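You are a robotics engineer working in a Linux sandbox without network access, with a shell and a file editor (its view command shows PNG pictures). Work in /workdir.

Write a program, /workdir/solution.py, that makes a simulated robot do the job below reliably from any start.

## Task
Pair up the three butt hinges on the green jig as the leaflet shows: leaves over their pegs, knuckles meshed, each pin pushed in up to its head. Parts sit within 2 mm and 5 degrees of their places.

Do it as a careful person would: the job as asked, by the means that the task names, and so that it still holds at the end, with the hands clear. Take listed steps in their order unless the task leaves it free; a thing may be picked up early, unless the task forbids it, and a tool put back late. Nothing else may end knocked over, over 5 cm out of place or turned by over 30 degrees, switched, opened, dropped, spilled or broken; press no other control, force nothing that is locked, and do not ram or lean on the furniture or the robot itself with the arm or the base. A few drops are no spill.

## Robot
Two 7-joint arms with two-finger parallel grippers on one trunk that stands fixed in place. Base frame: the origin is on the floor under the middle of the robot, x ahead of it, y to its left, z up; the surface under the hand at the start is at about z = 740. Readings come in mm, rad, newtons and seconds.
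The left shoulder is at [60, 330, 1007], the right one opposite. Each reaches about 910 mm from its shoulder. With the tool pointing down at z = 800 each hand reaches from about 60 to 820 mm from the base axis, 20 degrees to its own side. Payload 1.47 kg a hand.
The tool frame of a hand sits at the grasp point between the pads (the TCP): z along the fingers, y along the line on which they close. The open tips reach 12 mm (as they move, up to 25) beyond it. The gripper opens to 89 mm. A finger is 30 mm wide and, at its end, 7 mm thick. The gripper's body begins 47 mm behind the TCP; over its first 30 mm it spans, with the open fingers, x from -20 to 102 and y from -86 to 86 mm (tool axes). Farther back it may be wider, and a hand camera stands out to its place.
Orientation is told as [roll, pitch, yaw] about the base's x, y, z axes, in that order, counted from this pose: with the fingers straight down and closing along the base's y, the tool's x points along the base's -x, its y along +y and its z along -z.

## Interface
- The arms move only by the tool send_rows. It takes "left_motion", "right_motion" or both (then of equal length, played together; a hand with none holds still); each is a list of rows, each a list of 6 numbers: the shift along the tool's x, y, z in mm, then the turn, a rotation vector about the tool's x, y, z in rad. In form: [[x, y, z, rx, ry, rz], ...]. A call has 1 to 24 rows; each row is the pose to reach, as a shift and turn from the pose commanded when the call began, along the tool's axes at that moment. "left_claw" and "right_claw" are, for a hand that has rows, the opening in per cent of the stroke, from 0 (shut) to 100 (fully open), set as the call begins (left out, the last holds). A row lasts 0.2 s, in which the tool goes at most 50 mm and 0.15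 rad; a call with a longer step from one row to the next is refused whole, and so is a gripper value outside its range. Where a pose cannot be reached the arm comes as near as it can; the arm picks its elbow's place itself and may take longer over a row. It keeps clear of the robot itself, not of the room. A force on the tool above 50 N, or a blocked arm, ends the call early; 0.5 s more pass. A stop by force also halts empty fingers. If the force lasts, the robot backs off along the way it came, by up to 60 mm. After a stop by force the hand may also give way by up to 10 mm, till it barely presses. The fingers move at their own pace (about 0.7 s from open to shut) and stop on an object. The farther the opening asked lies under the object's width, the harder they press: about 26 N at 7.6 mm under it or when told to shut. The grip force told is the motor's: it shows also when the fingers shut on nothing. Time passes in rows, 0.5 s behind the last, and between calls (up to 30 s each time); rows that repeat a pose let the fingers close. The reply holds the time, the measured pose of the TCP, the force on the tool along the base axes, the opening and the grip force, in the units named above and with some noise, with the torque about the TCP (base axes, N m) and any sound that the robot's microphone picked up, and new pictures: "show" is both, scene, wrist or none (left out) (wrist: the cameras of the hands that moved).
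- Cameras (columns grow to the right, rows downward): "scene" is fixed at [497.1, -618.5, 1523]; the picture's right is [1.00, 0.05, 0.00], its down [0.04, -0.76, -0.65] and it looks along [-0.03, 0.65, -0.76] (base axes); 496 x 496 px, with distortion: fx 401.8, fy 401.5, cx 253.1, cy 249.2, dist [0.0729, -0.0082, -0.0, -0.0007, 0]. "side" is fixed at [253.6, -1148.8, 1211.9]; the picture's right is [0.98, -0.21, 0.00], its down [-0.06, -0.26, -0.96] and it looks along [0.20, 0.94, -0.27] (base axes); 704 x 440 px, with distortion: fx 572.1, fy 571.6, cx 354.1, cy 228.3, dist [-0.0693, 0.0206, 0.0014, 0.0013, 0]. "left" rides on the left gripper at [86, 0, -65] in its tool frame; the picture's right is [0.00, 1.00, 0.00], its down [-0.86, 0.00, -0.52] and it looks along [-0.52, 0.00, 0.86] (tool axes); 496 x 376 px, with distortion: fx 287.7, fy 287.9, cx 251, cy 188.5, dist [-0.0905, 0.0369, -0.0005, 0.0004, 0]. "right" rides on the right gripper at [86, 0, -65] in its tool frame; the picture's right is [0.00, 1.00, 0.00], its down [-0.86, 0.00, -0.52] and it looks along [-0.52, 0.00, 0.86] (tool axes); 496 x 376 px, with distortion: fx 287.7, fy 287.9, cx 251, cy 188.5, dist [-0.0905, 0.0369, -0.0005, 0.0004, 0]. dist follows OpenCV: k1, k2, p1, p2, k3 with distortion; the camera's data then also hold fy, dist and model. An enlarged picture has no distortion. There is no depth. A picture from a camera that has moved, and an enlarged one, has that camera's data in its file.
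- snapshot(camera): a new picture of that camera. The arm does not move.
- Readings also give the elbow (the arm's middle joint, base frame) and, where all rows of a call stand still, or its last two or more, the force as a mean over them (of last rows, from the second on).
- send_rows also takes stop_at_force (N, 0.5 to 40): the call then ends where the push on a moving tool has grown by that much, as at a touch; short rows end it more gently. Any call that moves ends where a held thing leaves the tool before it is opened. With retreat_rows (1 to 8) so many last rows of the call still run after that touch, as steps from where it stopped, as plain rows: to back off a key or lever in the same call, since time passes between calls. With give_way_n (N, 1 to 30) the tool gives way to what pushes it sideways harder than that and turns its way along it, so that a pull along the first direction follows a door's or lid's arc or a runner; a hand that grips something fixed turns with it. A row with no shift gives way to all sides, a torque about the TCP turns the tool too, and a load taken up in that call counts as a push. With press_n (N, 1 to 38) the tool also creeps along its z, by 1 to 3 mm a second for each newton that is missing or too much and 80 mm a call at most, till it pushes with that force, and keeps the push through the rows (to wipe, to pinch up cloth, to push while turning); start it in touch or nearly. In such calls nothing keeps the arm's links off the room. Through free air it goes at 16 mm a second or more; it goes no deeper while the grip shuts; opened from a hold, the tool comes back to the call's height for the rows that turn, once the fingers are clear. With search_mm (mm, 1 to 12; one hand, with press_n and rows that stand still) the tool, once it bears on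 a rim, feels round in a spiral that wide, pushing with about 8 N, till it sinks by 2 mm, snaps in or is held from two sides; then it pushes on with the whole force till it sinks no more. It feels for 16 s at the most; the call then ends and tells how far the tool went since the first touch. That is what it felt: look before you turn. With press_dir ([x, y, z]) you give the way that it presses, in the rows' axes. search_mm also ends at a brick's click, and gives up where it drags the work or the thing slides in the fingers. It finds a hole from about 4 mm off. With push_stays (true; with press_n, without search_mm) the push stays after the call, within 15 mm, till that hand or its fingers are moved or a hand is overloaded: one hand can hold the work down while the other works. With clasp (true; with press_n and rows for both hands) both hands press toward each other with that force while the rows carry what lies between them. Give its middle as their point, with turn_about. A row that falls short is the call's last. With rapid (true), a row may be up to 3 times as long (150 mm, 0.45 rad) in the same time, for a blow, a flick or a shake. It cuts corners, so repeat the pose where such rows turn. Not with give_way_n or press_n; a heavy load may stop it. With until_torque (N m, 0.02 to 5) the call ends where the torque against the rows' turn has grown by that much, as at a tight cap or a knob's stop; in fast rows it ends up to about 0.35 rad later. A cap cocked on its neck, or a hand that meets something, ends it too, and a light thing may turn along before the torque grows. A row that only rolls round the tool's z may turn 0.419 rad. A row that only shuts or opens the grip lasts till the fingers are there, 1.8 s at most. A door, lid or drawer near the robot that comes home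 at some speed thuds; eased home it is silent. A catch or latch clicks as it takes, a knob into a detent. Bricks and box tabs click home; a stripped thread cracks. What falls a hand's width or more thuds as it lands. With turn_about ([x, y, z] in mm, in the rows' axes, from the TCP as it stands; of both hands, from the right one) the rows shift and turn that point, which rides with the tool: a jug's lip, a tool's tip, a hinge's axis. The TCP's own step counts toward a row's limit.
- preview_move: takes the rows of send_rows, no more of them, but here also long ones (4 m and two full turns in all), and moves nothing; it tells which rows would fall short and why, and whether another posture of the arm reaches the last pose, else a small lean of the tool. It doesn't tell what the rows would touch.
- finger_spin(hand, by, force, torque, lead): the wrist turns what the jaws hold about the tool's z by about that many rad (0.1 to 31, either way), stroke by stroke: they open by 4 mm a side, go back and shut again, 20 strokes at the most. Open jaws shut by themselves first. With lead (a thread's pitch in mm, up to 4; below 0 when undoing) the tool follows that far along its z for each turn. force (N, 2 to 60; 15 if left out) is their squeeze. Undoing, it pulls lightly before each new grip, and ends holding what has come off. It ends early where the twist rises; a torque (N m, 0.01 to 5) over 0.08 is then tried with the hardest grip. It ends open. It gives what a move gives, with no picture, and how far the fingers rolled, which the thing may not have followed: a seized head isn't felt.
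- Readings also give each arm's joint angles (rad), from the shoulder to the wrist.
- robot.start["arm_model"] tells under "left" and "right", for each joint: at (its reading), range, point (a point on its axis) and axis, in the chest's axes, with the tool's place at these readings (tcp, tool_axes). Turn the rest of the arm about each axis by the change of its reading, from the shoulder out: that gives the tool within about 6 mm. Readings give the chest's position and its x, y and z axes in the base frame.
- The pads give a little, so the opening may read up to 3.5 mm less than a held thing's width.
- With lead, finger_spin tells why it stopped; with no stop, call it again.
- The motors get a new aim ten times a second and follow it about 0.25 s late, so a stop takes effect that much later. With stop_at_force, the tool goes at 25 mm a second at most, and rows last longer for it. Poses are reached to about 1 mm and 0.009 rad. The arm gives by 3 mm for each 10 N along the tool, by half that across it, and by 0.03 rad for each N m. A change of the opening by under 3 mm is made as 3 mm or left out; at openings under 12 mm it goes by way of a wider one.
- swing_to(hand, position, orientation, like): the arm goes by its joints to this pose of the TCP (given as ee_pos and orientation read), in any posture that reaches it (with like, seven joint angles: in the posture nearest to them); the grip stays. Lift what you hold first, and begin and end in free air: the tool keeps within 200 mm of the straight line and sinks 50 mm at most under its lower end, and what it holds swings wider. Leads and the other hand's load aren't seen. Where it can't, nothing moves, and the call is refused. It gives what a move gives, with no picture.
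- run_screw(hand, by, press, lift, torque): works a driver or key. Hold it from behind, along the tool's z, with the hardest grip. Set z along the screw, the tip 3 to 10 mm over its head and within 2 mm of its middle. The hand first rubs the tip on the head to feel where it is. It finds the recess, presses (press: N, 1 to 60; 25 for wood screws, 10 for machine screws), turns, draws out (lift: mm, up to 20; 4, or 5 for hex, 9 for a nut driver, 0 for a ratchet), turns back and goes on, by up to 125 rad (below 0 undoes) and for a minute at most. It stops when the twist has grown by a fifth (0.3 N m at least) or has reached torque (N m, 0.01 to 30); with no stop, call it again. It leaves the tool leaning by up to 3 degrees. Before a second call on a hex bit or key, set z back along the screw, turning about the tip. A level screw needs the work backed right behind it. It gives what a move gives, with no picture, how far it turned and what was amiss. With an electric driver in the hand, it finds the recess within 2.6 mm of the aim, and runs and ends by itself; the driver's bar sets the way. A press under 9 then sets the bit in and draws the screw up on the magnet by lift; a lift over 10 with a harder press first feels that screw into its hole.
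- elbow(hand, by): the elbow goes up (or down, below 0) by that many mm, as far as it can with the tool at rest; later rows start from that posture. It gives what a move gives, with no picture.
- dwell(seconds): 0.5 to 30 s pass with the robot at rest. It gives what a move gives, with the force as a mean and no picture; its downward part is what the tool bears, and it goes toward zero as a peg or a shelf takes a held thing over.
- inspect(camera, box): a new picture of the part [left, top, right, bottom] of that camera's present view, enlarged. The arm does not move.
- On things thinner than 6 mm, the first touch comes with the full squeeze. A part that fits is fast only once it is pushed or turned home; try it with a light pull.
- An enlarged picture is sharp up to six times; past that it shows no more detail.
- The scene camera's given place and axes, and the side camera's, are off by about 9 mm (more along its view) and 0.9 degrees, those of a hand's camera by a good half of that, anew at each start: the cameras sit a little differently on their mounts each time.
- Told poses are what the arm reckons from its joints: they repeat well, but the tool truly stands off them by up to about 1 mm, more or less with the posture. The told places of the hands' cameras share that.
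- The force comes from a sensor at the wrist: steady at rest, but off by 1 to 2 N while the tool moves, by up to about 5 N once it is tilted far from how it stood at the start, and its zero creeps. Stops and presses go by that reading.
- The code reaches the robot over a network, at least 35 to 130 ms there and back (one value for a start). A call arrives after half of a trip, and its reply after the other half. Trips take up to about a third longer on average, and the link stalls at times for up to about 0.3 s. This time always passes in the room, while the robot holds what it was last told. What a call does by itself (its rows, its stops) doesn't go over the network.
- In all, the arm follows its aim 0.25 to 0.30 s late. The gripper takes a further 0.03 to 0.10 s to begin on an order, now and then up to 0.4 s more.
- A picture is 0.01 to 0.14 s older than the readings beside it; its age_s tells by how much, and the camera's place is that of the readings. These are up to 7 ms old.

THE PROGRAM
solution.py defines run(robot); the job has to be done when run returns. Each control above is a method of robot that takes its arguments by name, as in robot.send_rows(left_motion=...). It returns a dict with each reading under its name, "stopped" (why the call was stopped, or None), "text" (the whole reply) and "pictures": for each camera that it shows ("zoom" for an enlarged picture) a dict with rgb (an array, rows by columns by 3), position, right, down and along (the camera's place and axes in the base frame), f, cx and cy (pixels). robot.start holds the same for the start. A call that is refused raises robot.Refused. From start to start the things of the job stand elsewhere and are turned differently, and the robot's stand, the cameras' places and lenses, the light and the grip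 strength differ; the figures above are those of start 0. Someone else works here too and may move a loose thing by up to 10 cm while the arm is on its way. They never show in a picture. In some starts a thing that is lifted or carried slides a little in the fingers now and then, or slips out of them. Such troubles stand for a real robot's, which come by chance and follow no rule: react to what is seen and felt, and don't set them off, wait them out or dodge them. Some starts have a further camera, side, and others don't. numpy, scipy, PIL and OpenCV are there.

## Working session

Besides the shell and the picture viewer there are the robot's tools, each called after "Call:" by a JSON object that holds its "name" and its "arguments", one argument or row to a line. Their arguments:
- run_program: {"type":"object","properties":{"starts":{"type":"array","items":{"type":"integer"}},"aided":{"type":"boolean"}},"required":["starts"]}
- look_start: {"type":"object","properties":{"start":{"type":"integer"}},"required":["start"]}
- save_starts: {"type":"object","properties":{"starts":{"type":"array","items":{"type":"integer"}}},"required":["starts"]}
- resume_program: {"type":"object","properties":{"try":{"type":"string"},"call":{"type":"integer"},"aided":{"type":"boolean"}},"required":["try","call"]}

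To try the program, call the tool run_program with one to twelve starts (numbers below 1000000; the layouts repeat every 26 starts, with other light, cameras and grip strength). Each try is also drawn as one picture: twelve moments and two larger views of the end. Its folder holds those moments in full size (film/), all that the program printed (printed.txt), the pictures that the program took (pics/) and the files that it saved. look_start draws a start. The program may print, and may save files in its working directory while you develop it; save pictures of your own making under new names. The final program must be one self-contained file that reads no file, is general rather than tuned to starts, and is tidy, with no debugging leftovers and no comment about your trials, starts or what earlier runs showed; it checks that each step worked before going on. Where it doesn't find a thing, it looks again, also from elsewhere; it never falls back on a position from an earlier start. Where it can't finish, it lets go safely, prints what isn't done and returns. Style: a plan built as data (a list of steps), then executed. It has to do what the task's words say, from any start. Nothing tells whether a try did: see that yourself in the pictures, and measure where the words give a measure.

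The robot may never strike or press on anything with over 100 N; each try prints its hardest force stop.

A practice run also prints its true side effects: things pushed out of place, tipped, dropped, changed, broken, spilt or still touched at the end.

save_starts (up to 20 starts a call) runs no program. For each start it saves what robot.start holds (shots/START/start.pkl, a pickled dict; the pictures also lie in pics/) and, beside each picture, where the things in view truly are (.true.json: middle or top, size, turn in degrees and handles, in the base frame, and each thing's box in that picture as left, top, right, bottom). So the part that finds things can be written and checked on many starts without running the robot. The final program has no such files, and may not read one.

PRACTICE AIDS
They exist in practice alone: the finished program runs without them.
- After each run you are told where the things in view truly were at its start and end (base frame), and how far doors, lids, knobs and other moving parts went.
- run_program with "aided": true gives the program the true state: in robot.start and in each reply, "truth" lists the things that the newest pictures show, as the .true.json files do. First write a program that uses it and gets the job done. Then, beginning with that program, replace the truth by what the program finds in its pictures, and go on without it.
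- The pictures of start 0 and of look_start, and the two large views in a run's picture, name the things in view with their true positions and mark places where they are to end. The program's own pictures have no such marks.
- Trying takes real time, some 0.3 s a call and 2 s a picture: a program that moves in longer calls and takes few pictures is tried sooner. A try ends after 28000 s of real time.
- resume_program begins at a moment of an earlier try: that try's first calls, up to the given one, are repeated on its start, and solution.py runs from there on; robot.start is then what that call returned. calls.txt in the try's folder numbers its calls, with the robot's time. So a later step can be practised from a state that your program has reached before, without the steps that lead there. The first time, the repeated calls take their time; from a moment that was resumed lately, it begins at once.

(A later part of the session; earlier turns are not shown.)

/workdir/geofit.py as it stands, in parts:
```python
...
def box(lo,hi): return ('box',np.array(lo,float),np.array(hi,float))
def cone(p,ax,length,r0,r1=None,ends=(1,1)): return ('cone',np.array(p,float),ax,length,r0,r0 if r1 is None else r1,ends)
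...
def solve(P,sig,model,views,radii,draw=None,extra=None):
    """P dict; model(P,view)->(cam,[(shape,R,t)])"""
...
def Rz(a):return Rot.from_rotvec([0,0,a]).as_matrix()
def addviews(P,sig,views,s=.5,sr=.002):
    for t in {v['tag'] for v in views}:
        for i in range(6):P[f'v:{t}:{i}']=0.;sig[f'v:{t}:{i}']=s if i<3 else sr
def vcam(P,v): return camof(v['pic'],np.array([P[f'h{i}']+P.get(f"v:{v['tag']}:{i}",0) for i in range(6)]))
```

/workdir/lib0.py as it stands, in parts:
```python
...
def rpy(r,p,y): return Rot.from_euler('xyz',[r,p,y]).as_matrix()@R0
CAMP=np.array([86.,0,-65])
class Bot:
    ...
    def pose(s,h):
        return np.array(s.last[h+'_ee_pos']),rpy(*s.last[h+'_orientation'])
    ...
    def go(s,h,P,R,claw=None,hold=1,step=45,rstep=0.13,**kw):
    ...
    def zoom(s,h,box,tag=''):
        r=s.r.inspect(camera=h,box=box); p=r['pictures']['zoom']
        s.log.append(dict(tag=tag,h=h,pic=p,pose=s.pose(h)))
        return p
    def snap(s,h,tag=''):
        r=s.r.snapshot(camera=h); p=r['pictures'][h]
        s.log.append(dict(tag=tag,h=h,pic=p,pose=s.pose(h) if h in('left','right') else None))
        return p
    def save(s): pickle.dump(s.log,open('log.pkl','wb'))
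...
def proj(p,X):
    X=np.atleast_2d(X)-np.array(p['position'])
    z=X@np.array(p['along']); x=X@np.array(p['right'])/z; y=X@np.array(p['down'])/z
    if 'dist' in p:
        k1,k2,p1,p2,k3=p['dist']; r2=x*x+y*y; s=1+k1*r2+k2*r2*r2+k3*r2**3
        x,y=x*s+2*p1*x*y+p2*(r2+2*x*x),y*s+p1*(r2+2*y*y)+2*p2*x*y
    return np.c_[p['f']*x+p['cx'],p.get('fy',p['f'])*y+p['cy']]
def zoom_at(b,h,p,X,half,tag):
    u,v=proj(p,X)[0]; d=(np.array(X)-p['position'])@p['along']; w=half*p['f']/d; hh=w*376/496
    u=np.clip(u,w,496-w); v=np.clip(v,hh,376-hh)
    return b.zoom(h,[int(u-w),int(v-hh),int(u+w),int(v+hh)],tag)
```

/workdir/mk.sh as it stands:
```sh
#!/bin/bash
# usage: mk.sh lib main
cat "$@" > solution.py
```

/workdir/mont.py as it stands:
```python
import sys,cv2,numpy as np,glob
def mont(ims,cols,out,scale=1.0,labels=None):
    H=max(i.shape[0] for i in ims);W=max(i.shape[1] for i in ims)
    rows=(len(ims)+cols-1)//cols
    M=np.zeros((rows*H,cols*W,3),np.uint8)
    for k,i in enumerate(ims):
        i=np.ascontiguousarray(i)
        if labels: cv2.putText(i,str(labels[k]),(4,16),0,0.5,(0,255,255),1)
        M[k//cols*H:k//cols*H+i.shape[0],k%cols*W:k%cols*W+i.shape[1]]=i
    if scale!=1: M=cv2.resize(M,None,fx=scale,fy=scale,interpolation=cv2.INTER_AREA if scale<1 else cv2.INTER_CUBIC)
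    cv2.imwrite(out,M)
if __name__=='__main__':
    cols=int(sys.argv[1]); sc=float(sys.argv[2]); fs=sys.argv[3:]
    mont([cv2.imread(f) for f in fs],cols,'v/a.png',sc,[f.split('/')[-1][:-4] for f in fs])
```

View /workdir/v/two.png

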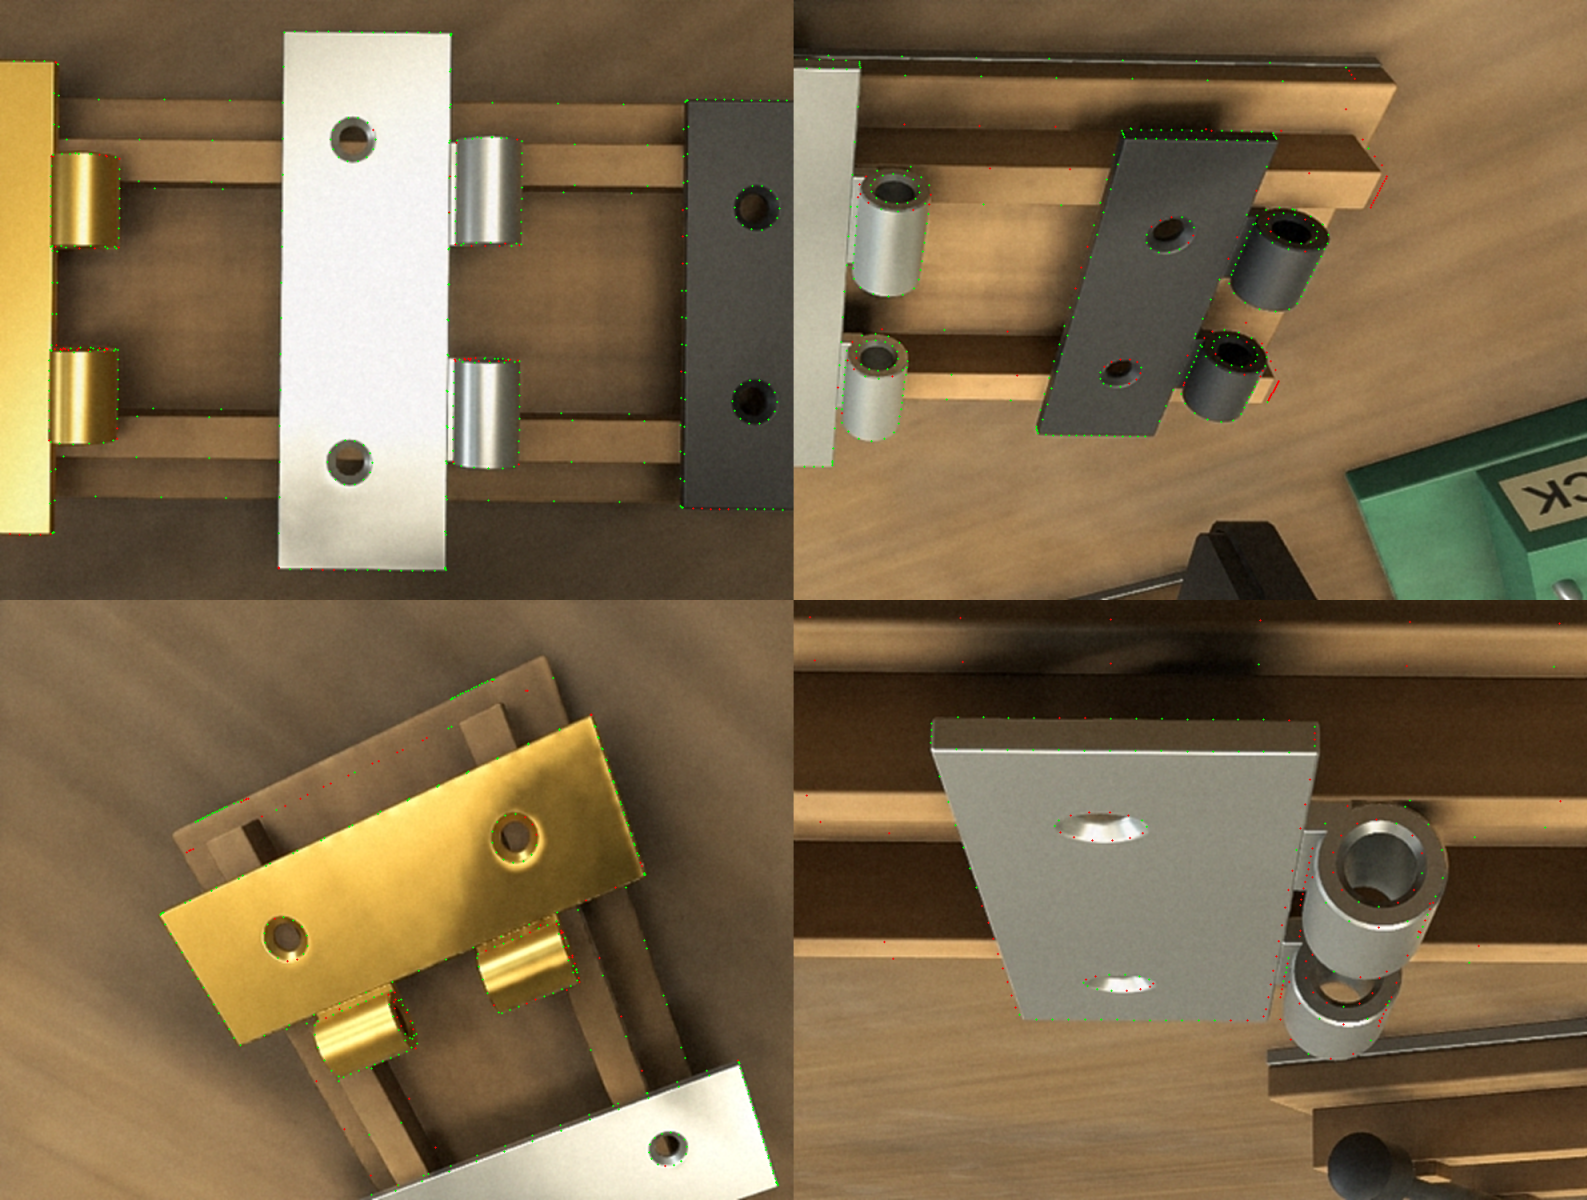

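```bash
cd /workdir; cat > gpin.py <<'E'
from geofit import *
import sys
L=pickle.load(open('geo0.pkl','rb'));J=pickle.load(open('gjig.pkl','rb'))
views=[l for l in L if l['tag'].startswith('pin') and 'dist' not in l['pic']]
C=[(690,-162),(681,-212),(671,-261)];yaw=np.radians(-4)
P=dict(z=765.,hl=11.5,dome=1.5,dr=3.,R=6.5,r=3.,tl=4.,tr=1.2,short=1.,bx=678.,by=-211.,byaw=yaw,bl=72.,bw0=-42.,bw1=42.,bt=9.5,b0=2.,rl=72.,r0=-28.,r1=-21.,r2=24.,r3=31.,rt=22.)
sig={k:2. for k in P};sig['byaw']=.02;sig['bw0']=.01
for i,Ln in enumerate((100,88,76)):
    c=np.array([*C[i],0])+Rz(yaw)@[-(Ln+12)/2+13,0,0]
    P[f'x{i}'],P[f'y{i}'],P[f'a{i}']=c[0],c[1],yaw;sig[f'x{i}']=sig[f'y{i}']=2.;sig[f'a{i}']=.02
for i in range(6):P[f'h{i}']=J[f'h{i}'];sig[f'h{i}']=.3 if i<3 else .002
addviews(P,sig,views)
def model(P,v):
    objs=[]
    for i,Ln in enumerate((100,88,76)):
        e=Ln-P['short']
        sh=[cone([-P['hl'],0,0],0,P['hl'],P['R']),cone([-P['hl']-P['dome'],0,0],0,P['dome'],P['dr'],P['R'],ends=(0,0)),cone([0,0,0],0,e-P['tl'],P['r'],ends=(0,0)),cone([e-P['tl'],0,0],0,P['tl'],P['r'],P['tr'],ends=(0,1))]
        objs.append((sh,Rz(P[f'a{i}']),np.array([P[f'x{i}'],P[f'y{i}'],P['z']])))
    sh=[box([P['bw0'],-P['bl'],P['b0']],[P['bw1'],P['bl'],P['bt']]),box([P['r0'],-P['rl'],P['bt']],[P['r1'],P['rl'],P['rt']]),box([P['r2'],-P['rl'],P['bt']],[P['r3'],P['rl'],P['rt']])]
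    objs.append((sh,Rz(P['byaw']),np.array([P['bx'],P['by'],P['z']-25])))
    return vcam(P,v),objs
ims=solve(P,sig,model,views,[20,16,12,10,8,6,4,3,2,2,2])
mont([ims[i] for i in(0,1,2,7)],2,f'v/a.png',.7)
# fingers: median over snapshots
S=np.median([l['pic']['rgb'] for l in L if 'dist' in l['pic']],axis=0)
S=(255*(S/255)**.5).astype('uint8')[200:,:,::-1]
cv2.imwrite('v/b.png',cv2.resize(S,None,fx=3,fy=3,interpolation=cv2.INTER_CUBIC))
E
python3 gpin.py | tail -2
```

```text
2 med 0.372
{'z': 765.24, 'hl': 10.59, 'dome': -0.37, 'dr': 3.23, 'R': 6.45, 'r': 2.99, 'tl': 3.68, 'tr': 1.52, 'short': 0.05, 'bx': 678.0, 'by': -210.55, 'byaw': -0.0758, 'bl': 71.77, 'bw0': -41.9999, 'bw1': 41.69, 'bt': 9.55, 'b0': 3.69, 'rl': 68.77, 'r0': -29.52, 'r1': -21.87, 'r2': 22.45, 'r3': 30.65, 'rt': 21.09, 'x0': 645.79, 'y0': -158.53, 'a0': -0.0756, 'x1': 642.08, 'y1': -208.33, 'a1': -0.0756, 'x2': 638.2, 'y2': -258.21, 'a2': -0.0749, 'h0': -0.7, 'h1': -1.58, 'h2': -5.24, 'h3': -0.0038, 'h4': 0.0023, 'h5': -0.0093}
```

View /workdir/v/a.png

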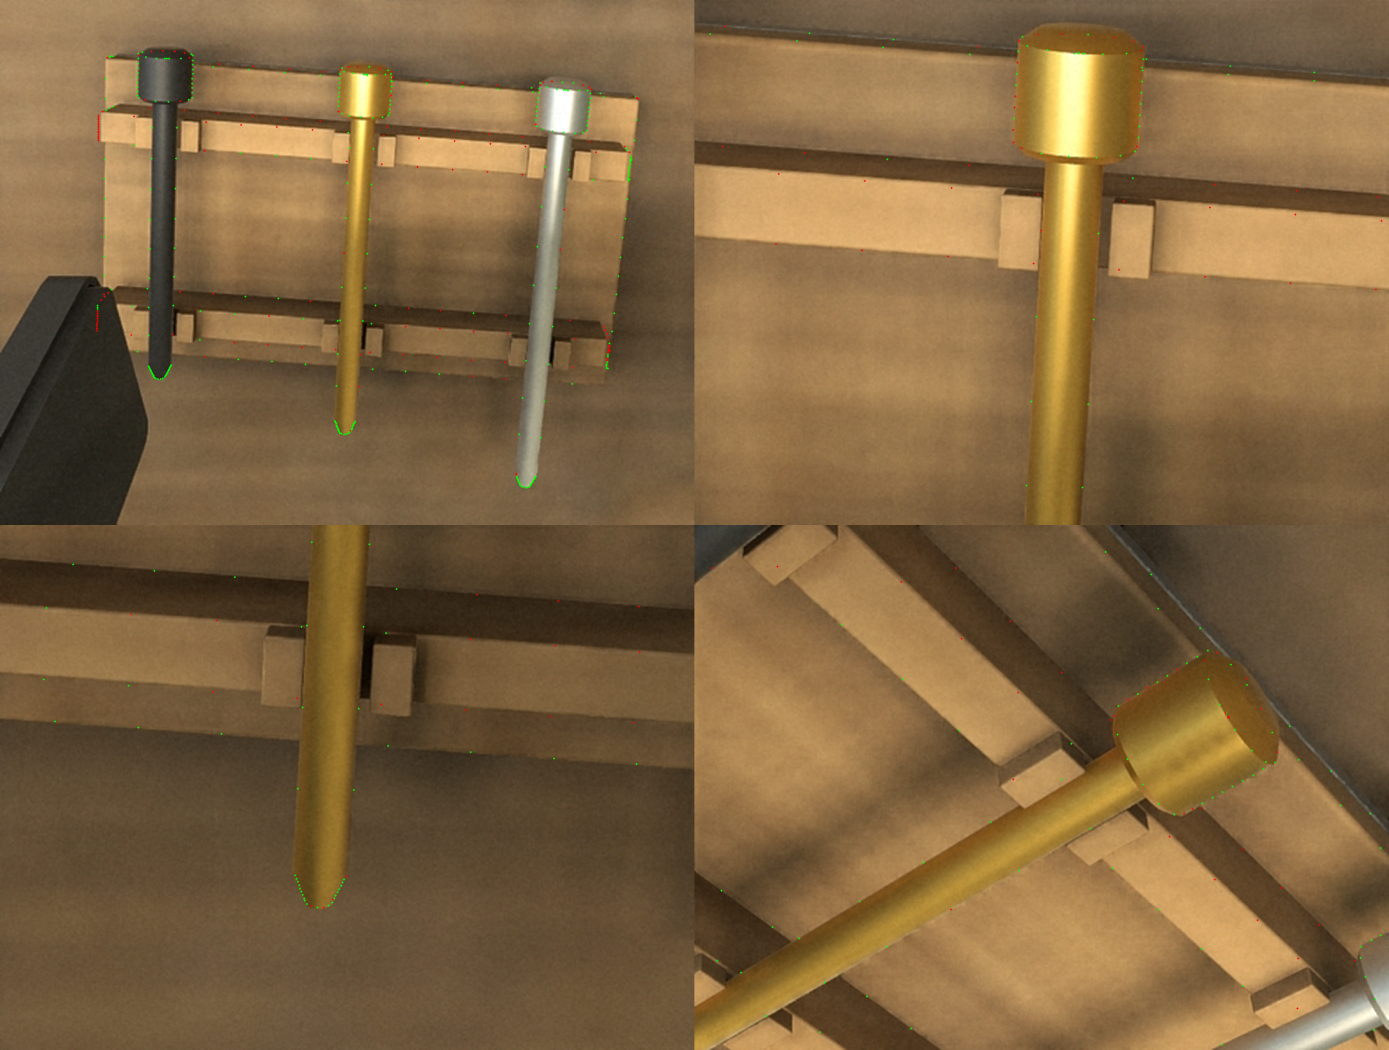

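```bash
cd /workdir; cat > lay.py <<'E'
from lib0 import *
from mont import mont
import json,glob
ims=[]
for s in range(13):
    d=pickle.load(open(f'shots/{s}/start.pkl','rb'))
    xs=np.arange(1150,200,-3.);ys=np.arange(900,-700,-3.)
    X=np.stack(np.meshgrid(xs,ys,indexing='ij'),-1);X=np.concatenate([X,np.full(X.shape[:2]+(1,),755.)],-1)
    p=d['pictures']['scene'];uv=proj(p,X.reshape(-1,3)).reshape(X.shape[:2]+(2,)).astype('f')
    o=cv2.remap(p['rgb'],uv[...,0],uv[...,1],cv2.INTER_LINEAR)
    f=o.astype('f')+5;g=((f[...,1]>1.3*f[...,0])&(f[...,1]>1.1*f[...,2])).astype('uint8')
    g=cv2.morphologyEx(g,cv2.MORPH_OPEN,np.ones((3,3)))
    n,lab,st,c=cv2.connectedComponentsWithStats(g);k=1+st[1:,4].argmax()
    r=cv2.minAreaRect(X[lab==k][:,:2].astype('f'))
    T={}
    for fn in glob.glob(f'shots/{s}/pics/*.true.json'):
        for t in json.load(open(fn))['things']:T[t['name']]=t
    def c(n): return (T[n]['centre'][:2],T[n]['yaw']) if n in T else None
    print(s,'jig',np.round(r[0]),np.round(r[1]),round((r[2]+45)%90-45),'L',c('black three-knuckle leaf'),'R',c('steel two-knuckle leaf'),'P',c('brass button-head pin'),d['right_ee_pos'])
    ims.append(o[...,::-1])
mont(ims[:12],3,'v/a.png',1,list(range(13)))
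E
python3 lay.py
```

```text
0 jig [661.  39.] [300. 114.] 0 L ([413.0, 198.0], 61.0) R ([466.0, -189.0], -123.0) P ([681.0, -212.0], -94.0) [419.6, -195.0, 1068.6]
1 jig [732.   6.] [300. 117.] 0 L ([554.0, 223.0], 82.0) R ([578.0, -256.0], -123.0) P ([739.0, -301.0], -90.0) [575.4, -328.8, 1019.5]
2 jig [670.   6.] [323. 128.] -3 L ([510.0, 141.0], 111.0) R ([490.0, -315.0], -124.0) P ([694.0, -321.0], -81.0) [374.8, -271.3, 1085.5]
3 jig [696. 153.] [252. 117.] 0 L ([515.0, 380.0], 53.0) R ([422.0, -161.0], -107.0) P ([701.0, -208.0], -84.0) [452.0, -666.0, 1011.6]
4 jig [ 706. -183.] [54. 84.] 0 L ([505.0, 102.0], 100.0) R ([453.0, -242.0], -96.0) P ([688.0, -332.0], -64.0) [417.2, -307.0, 1011.8]
5 jig [763.  24.] [294. 126.] 0 L ([724.0, 389.0], 70.0) R ([600.0, -262.0], -66.0) P ([749.0, -226.0], -90.0) [350.7, -604.8, 1027.0]
6 jig [728. -21.] [297. 121.] -2 L ([695.0, 324.0], 93.0) R ([505.0, -233.0], -81.0) P ([678.0, -292.0], -80.0) [360.1, -153.5, 1100.3]
7 jig [707.  90.] [326. 125.] -1 L ([540.0, 288.0], 124.0) R ([586.0, -152.0], -95.0) P ([739.0, -195.0], -80.0) [432.2, -165.1, 1055.2]
8 jig [723. -57.] [315. 124.] -2 L ([696.0, 267.0], 90.0) R ([577.0, -351.0], -75.0) P ([734.0, -317.0], -83.0) [306.7, -645.2, 1008.3]
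9 jig [732.  49.] [299. 117.] -1 L ([578.0, 294.0], 113.0) R ([573.0, -202.0], -122.0) P ([743.0, -243.0], -84.0) [406.4, -221.1, 1049.3]
10 jig [695.  -6.] [123. 294.] 0 L ([458.0, 142.0], 109.0) R ([485.0, -192.0], -100.0) P ([660.0, -297.0], -85.0) [435.2, -310.1, 1004.1]
11 jig [ 672. -100.] [111. 117.] 0 L ([435.0, 176.0], 67.0) R ([415.0, -235.0], -108.0) P ([617.0, -275.0], -97.0) [411.9, -294.3, 1057.3]
12 jig [664.  68.] [291. 114.] 0 L ([561.0, 354.0], 107.0) R ([506.0, -105.0], -92.0) P ([652.0, -179.0], -65.0) [435.2, -158.2, 1051.1]
```

View /workdir/v/a.png

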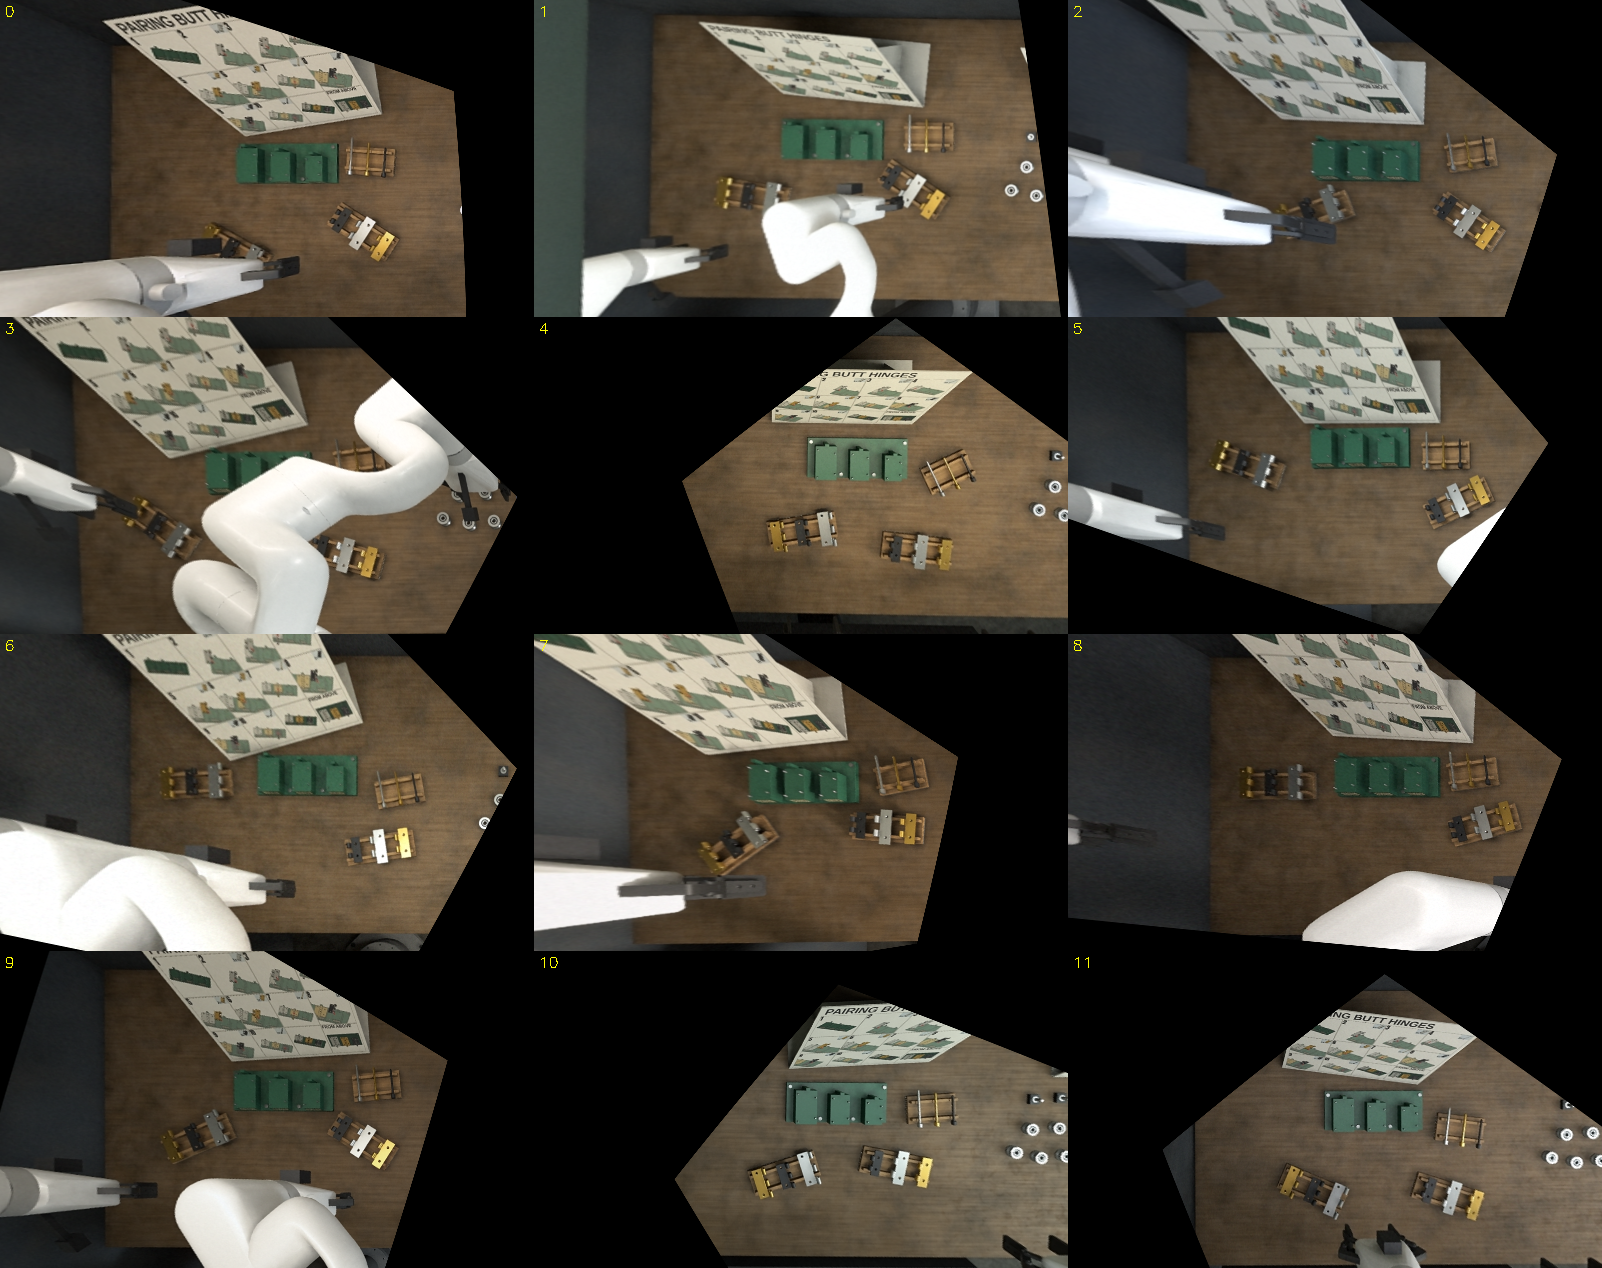

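```bash
cd /workdir; cat >> lib0.py <<'E'
def tool(th,yaw=0,ph=0):
    return Rot.from_euler('z',yaw).as_matrix()@Rot.from_euler('x',ph).as_matrix()@Rot.from_euler('y',-th).as_matrix()@np.diag([1.,-1,-1])
def lookat(b,h,target,dist,R,**k):
    along=R@np.array([-0.5176,0,0.8556])
    return b.go(h,np.array(target)-along*dist-R@CAMP,R,**k)
def jj(b,h): print('   ',b.last[h+'_joint angles'],b.last[h+'_elbow'])
E
cat > e1.py <<'E'
def run(robot):
    b=Bot(robot)
    b.go('left',[420,220,1060],rpy(0,0,0)); jj(b,'left')
    b.go('right',[420,-220,1060],rpy(0,0,0)); jj(b,'right')
    b.last=robot.send_rows(left_motion=[[0,0,0,0,0,-np.pi*(i+1)/10] for i in range(10)],right_motion=[[0,0,0,0,0,np.pi*(i+1)/10] for i in range(10)])
    for h in('left','right'): b.st(h); jj(b,h)
    b.go('left',[540,220,1090],tool(.54),hold=3); b.st('left'); jj(b,'left'); b.snap('left','sv')
    b.go('right',[540,-220,1090],tool(.54),hold=3); b.st('right'); jj(b,'right'); b.snap('right','sv')
    b.snap('scene')
    rows=b.rows('right',[760,230,800],tool(.3),200,1)
    r=robot.preview_move(right_motion=rows); print(r)
    rows=b.rows('right',[380,-300,790],tool(.55),200,1)
    r=robot.preview_move(right_motion=rows); print(r)
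    rows=b.rows('right',[500,-300,790],tool(.55),200,1)
    r=robot.preview_move(right_motion=rows); print(r)
    b.go('left',[420,300,1060],tool(.3))
    h='right'
    for k,(yaw,th,dist,y) in enumerate([(0,.55,230,20),(.6,.5,220,-20),(-.6,.6,220,-20),(0,.95,220,40),(0,0.2,200,-60)]):
        lookat(b,h,[660,y,770],dist,tool(th,yaw),hold=3); b.st(h); jj(b,h); p=b.snap(h,f'jig{k}')
        for yy in (-45,45): zoom_at(b,h,p,[660,yy,770],85,f'jig{k}')
    b.go(h,[560,-30,900],tool(.54),hold=3)
    for c in (100,75,50,25,12,0):
        b.go(h,*b.pose(h),claw=c,hold=5); b.st(h); p=b.snap(h,f'fing{c}')
        b.log[-1]['gap']=b.last['right_finger_gap']
        g=b.last['right_finger_gap']; P,R=b.pose(h)
        for sg in (1,-1):
            zoom_at(b,h,p,P+R@[0,sg*(g/2+3),12],35,f'fing{c}'); b.log[-1]['gap']=g
    # fingers seen by the other hand
    b.go(h,[500,-50,900],tool(0,0),claw=50,hold=3); b.st(h)
    P,R=b.pose(h)
    for k,(Rl,d) in enumerate([(tool(0.3,np.pi/2*.8),260),(tool(1.3,-np.pi/2*.9),300)]):
        lookat(b,'left',P,d,Rl,hold=3); b.st('left'); p=b.snap('left','oth'); zoom_at(b,'left',p,P-R[:,2]*15,80,'oth')
    p=b.snap('side'); u,v=proj(p,P+[0,0,60])[0]; b.zoom('side',[int(u-90),int(v-70),int(u+90),int(v+70)])
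    p=b.snap('scene'); u,v=proj(p,P+[0,0,40])[0]; b.zoom('scene',[int(u-70),int(v-70),int(u+70),int(v+70)])
    b.save()
E
sed -i 's/s.log.append(dict(tag=tag,h=h,pic=p,pose=s.pose(h)))/s.log.append(dict(tag=tag,h=h,pic=p))/' lib0.py
./mk.sh lib0.py e1.py
```

```text
(no output)
```

Call:
{"name": "run_program", "arguments": {
  "starts": [0]
}}

```text
start 0: the program ran to its end; ended at 47 s after 68 calls; force stops 0; side effects: none; picture: runs/006_start0/film.png
truly, at the start (base frame, mm): steel three-knuckle leaf middle [378.0, 135.0, 768.0], turned 61.0 degrees; steel two-knuckle leaf middle [466.0, -189.0, 768.0], turned -123.0 degrees; steel button-head pin middle [690.0, -162.0, 765.0], turned -94.0 degrees; brass three-knuckle leaf middle [448.0, 260.0, 768.0], turned 61.0 degrees; brass two-knuckle leaf middle [426.0, -249.0, 768.0], turned -123.0 degrees; brass button-head pin middle [681.0, -212.0, 765.0], turned -94.0 degrees; black three-knuckle leaf middle [413.0, 198.0, 768.0], turned 61.0 degrees; black two-knuckle leaf middle [505.0, -129.0, 768.0], turned -123.0 degrees; black button-head pin middle [671.0, -261.0, 765.0], turned -94.0 degrees; parts board middle [466.0, -189.0, 751.0], turned -123.0 degrees; parts board middle [413.0, 198.0, 751.0], turned -119.0 degrees; pin cradle middle [678.0, -211.0, 752.0], turned -94.0 degrees
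truly, at the end (base frame, mm): steel three-knuckle leaf middle [378.0, 135.0, 768.0], turned 61.0 degrees; steel two-knuckle leaf middle [466.0, -189.0, 768.0], turned -123.0 degrees; steel button-head pin middle [690.0, -162.0, 765.0], turned -94.0 degrees; brass three-knuckle leaf middle [448.0, 260.0, 768.0], turned 61.0 degrees; brass two-knuckle leaf middle [426.0, -249.0, 768.0], turned -123.0 degrees; brass button-head pin middle [681.0, -212.0, 765.0], turned -94.0 degrees; black three-knuckle leaf middle [413.0, 198.0, 768.0], turned 61.0 degrees; black two-knuckle leaf middle [505.0, -129.0, 768.0], turned -123.0 degrees; black button-head pin middle [671.0, -261.0, 765.0], turned -94.0 degrees; parts board middle [466.0, -189.0, 751.0], turned -123.0 degrees; pin cradle middle [678.0, -211.0, 752.0], turned -94.0 degrees; parts board middle [413.0, 198.0, 751.0], turned -119.0 degrees; leaflet middle [885.0, -21.0, 873.0], turned -81.0 degrees
 the arm is stretched; short by 141.0 mm and 0.052 rad; no clear posture reaches the last pose from here)', 'right hand would fall short': 'row 3 (row 3: the arm is stretched; short by 141.0 mm and 0.052 rad; no clear posture reaches the last pose from here)', 'pictures': {}}
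{'stopped': None, 'text': 'every row is in reach', 'every row is in reach': '', 'pictures': {}}
{'stopped': None, 'text': 'every row is in reach', 'every row is in reach': '', 'pictures': {}}
 t 14.5 right [618.9, 19.6, 898.8] [0.002, 0.552, -3.134] F [-0.3, -0.9, 1.0] T [0.12, 0.04, 0.07] gap 88.9 0.0 None
    [0.815, 0.459, -0.232, 1.817, -0.485, 0.466, 1.014] [189.0, -209.8, 1247.1]
 t 16.9 right [631.7, -40.1, 891.8] [-0.004, 0.499, -2.548] F [0.4, -1.3, 0.4] T [0.16, 0.08, 0.11] gap 88.9 0.0 None
    [0.176, 0.403, 0.295, 1.962, -0.098, 0.3, -0.089] [215.9, -287.0, 1257.1]
 t 20.4 right [621.0, 7.3, 887.0] [0.002, 0.6, 2.543] F [-0.6, 0.3, 1.0] T [0.01, -0.02, 0.02] gap 88.9 0.0 None
    [1.025, 0.639, -0.419, 1.566, -0.445, 0.859, 1.573] [189.0, -158.8, 1213.9]
 t 23.1 right [576.6, 39.4, 863.7] [0.007, 0.949, -3.137] F [0.0, -1.3, 1.5] T [0.11, 0.17, 0.16] gap 88.9 0.0 None
    [1.435, 0.614, -0.838, 1.969, -1.4, 0.23, 2.173] [125.1, -140.0, 1226.0]
 t 25.8 right [655.5, -59.6, 878.0] [-0.002, 0.202, 3.14] F [0.0, -0.1, 0.1] T [0.02, 0.0, 0.01] gap 88.9 0.0 None
    [0.428, 0.576, 0.028, 1.559, -0.138, 0.829, 0.534] [244.8, -244.0, 1223.9]
 t 29.7 right [560.0, -30.2, 899.8] [0.004, 0.543, -3.133] F [0.0, -0.7, 0.9] T [0.1, 0.05, 0.05] gap 88.9 0.0 None
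 t 31.9 right [560.0, -30.2, 899.8] [0.004, 0.545, -3.133] F [0.0, -0.7, 0.9] T [0.1, 0.07, 0.06] gap 66.8 0.1 None
 t 34.2 right [560.0, -30.2, 899.8] [0.004, 0.545, -3.133] F [-0.2, -0.8, 0.9] T [0.11, 0.03, 0.06] gap 44.8 0.0 None
 t 36.5 right [560.0, -30.2, 899.8] [0.004, 0.545, -3.135] F [0.0, -0.8, 0.8] T [0.11, 0.06, 0.07] gap 22.0 0.0 None
 t 38.8 right [560.0, -30.2, 899.8] [0.004, 0.545, -3.135] F [-0.1, -0.8, 0.7] T [0.11, 0.04, 0.06] gap 10.8 0.2 None
 t 41.0 right [560.0, -30.2, 899.8] [0.004, 0.545, -3.135] F [-0.1, -0.8, 0.9] T [0.11, 0.05, 0.06] gap 0.0 20.9 None
 t 43.5 right [500.0, -50.4, 900.6] [-0.003, -0.005, 3.14] F [0.1, 0.2, 0.0] T [-0.03, 0.01, 0.01] gap 44.8 0.0 None
 t 45.7 left [475.8, 56.3, 1063.4] [-0.003, 0.297, -2.267] F [-0.3, 0.1, 0.0] T [-0.02, -0.03, -0.02] gap 88.9 0.1 None
 t 46.7 left [476.0, 56.7, 1063.4] [0.004, 0.303, -2.272] F [-0.2, 0.1, -0.2] T [0.0, -0.03, -0.02] gap 88.9 0.0 None
```

```bash
cd /workdir; head -12 runs/006_start0/printed.txt | cut -c1-300; cp runs/006_start0/log.pkl geo1.pkl; python3 -c "
import pickle
from mont import *
L=pickle.load(open('geo1.pkl','rb'))
print([(i,l['tag']) for i,l in enumerate(L)])
ids=[0,1,2,19,20,24,25,33,34,37,41,43]
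ims=[(255*(L[i]['pic']['rgb'][:376,:496,::-1]/255)**(.6 if i>5 else 1)).astype('uint8') for i in ids]
mont(ims,3,'v/a.png',1,ids)
"
```

```text
    [0.614, -0.363, -0.265, 2.122, -0.093, 1.374, -2.758] [21.9, 374.1, 1298.9]
    [1.374, -0.581, -0.82, 2.107, -0.417, 1.466, -2.452] [71.8, -466.1, 1270.9]
 t 5.2 left [419.7, 219.5, 1059.7] [0.002, -0.003, -3.136] F [0.2, 0.1, 0.1] T [0.0, 0.03, 0.0] gap 88.9 0.1 None
    [0.136, -0.351, 0.133, 2.122, 0.049, 1.37, 0.258] [8.0, 329.9, 1299.9]
 t 5.2 right [420.2, -219.9, 1059.9] [0.003, 0.0, 3.138] F [-0.1, 0.4, 0.0] T [-0.05, -0.02, 0.0] gap 88.9 0.0 None
    [0.716, -0.374, -0.344, 2.121, -0.129, 1.377, 0.422] [26.0, -383.0, 1298.0]
 t 7.4 left [540.3, 219.9, 1090.5] [0.0, 0.543, 3.135] F [-0.5, 0.3, 0.1] T [-0.04, -0.05, -0.03] gap 88.9 0.1 None
    [0.086, -0.339, 0.164, 2.231, -0.11, 0.719, 0.311] [11.2, 326.0, 1301.1]
 t 9.7 right [539.3, -220.7, 1090.3] [-0.007, 0.539, 3.133] F [-0.3, -0.6, 0.6] T [0.08, 0.01, 0.05] gap 88.9 0.0 None
    [0.654, -0.353, -0.339, 2.217, -0.389, 0.771, 0.525] [26.9, -377.1, 1299.1]
{'stopped': None, 'text': 'right hand would fall short: row 3 (row 3: the arm is stretched; short by 141.0 mm and 0.052 rad; no clear posture reaches the last pose from here)', 'right hand would fall short': 'row 3 (row 3: the arm is stretched; short by 141.0 mm and 0.052 rad; no clear posture reach
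{'stopped': None, 'text': 'every row is in reach', 'every row is in reach': '', 'pictures': {}}
[(0, 'sv'), (1, 'sv'), (2, ''), (3, 'jig0'), (4, 'jig0'), (5, 'jig0'), (6, 'jig1'), (7, 'jig1'), (8, 'jig1'), (9, 'jig2'), (10, 'jig2'), (11, 'jig2'), (12, 'jig3'), (13, 'jig3'), (14, 'jig3'), (15, 'jig4'), (16, 'jig4'), (17, 'jig4'), (18, 'fing100'), (19, 'fing100'), (20, 'fing100'), (21, 'fing75'), (22, 'fing75'), (23, 'fing75'), (24, 'fing50'), (25, 'fing50'), (26, 'fing50'), (27, 'fing25'), (28, 'fing25'), (29, 'fing25'), (30, 'fing12'), (31, 'fing12'), (32, 'fing12'), (33, 'fing0'), (34, 'fing0'), (35, 'fing0'), (36, 'oth'), (37, 'oth'), (38, 'oth'), (39, 'oth'), (40, ''), (41, ''), (42, ''), (43, '')]
```

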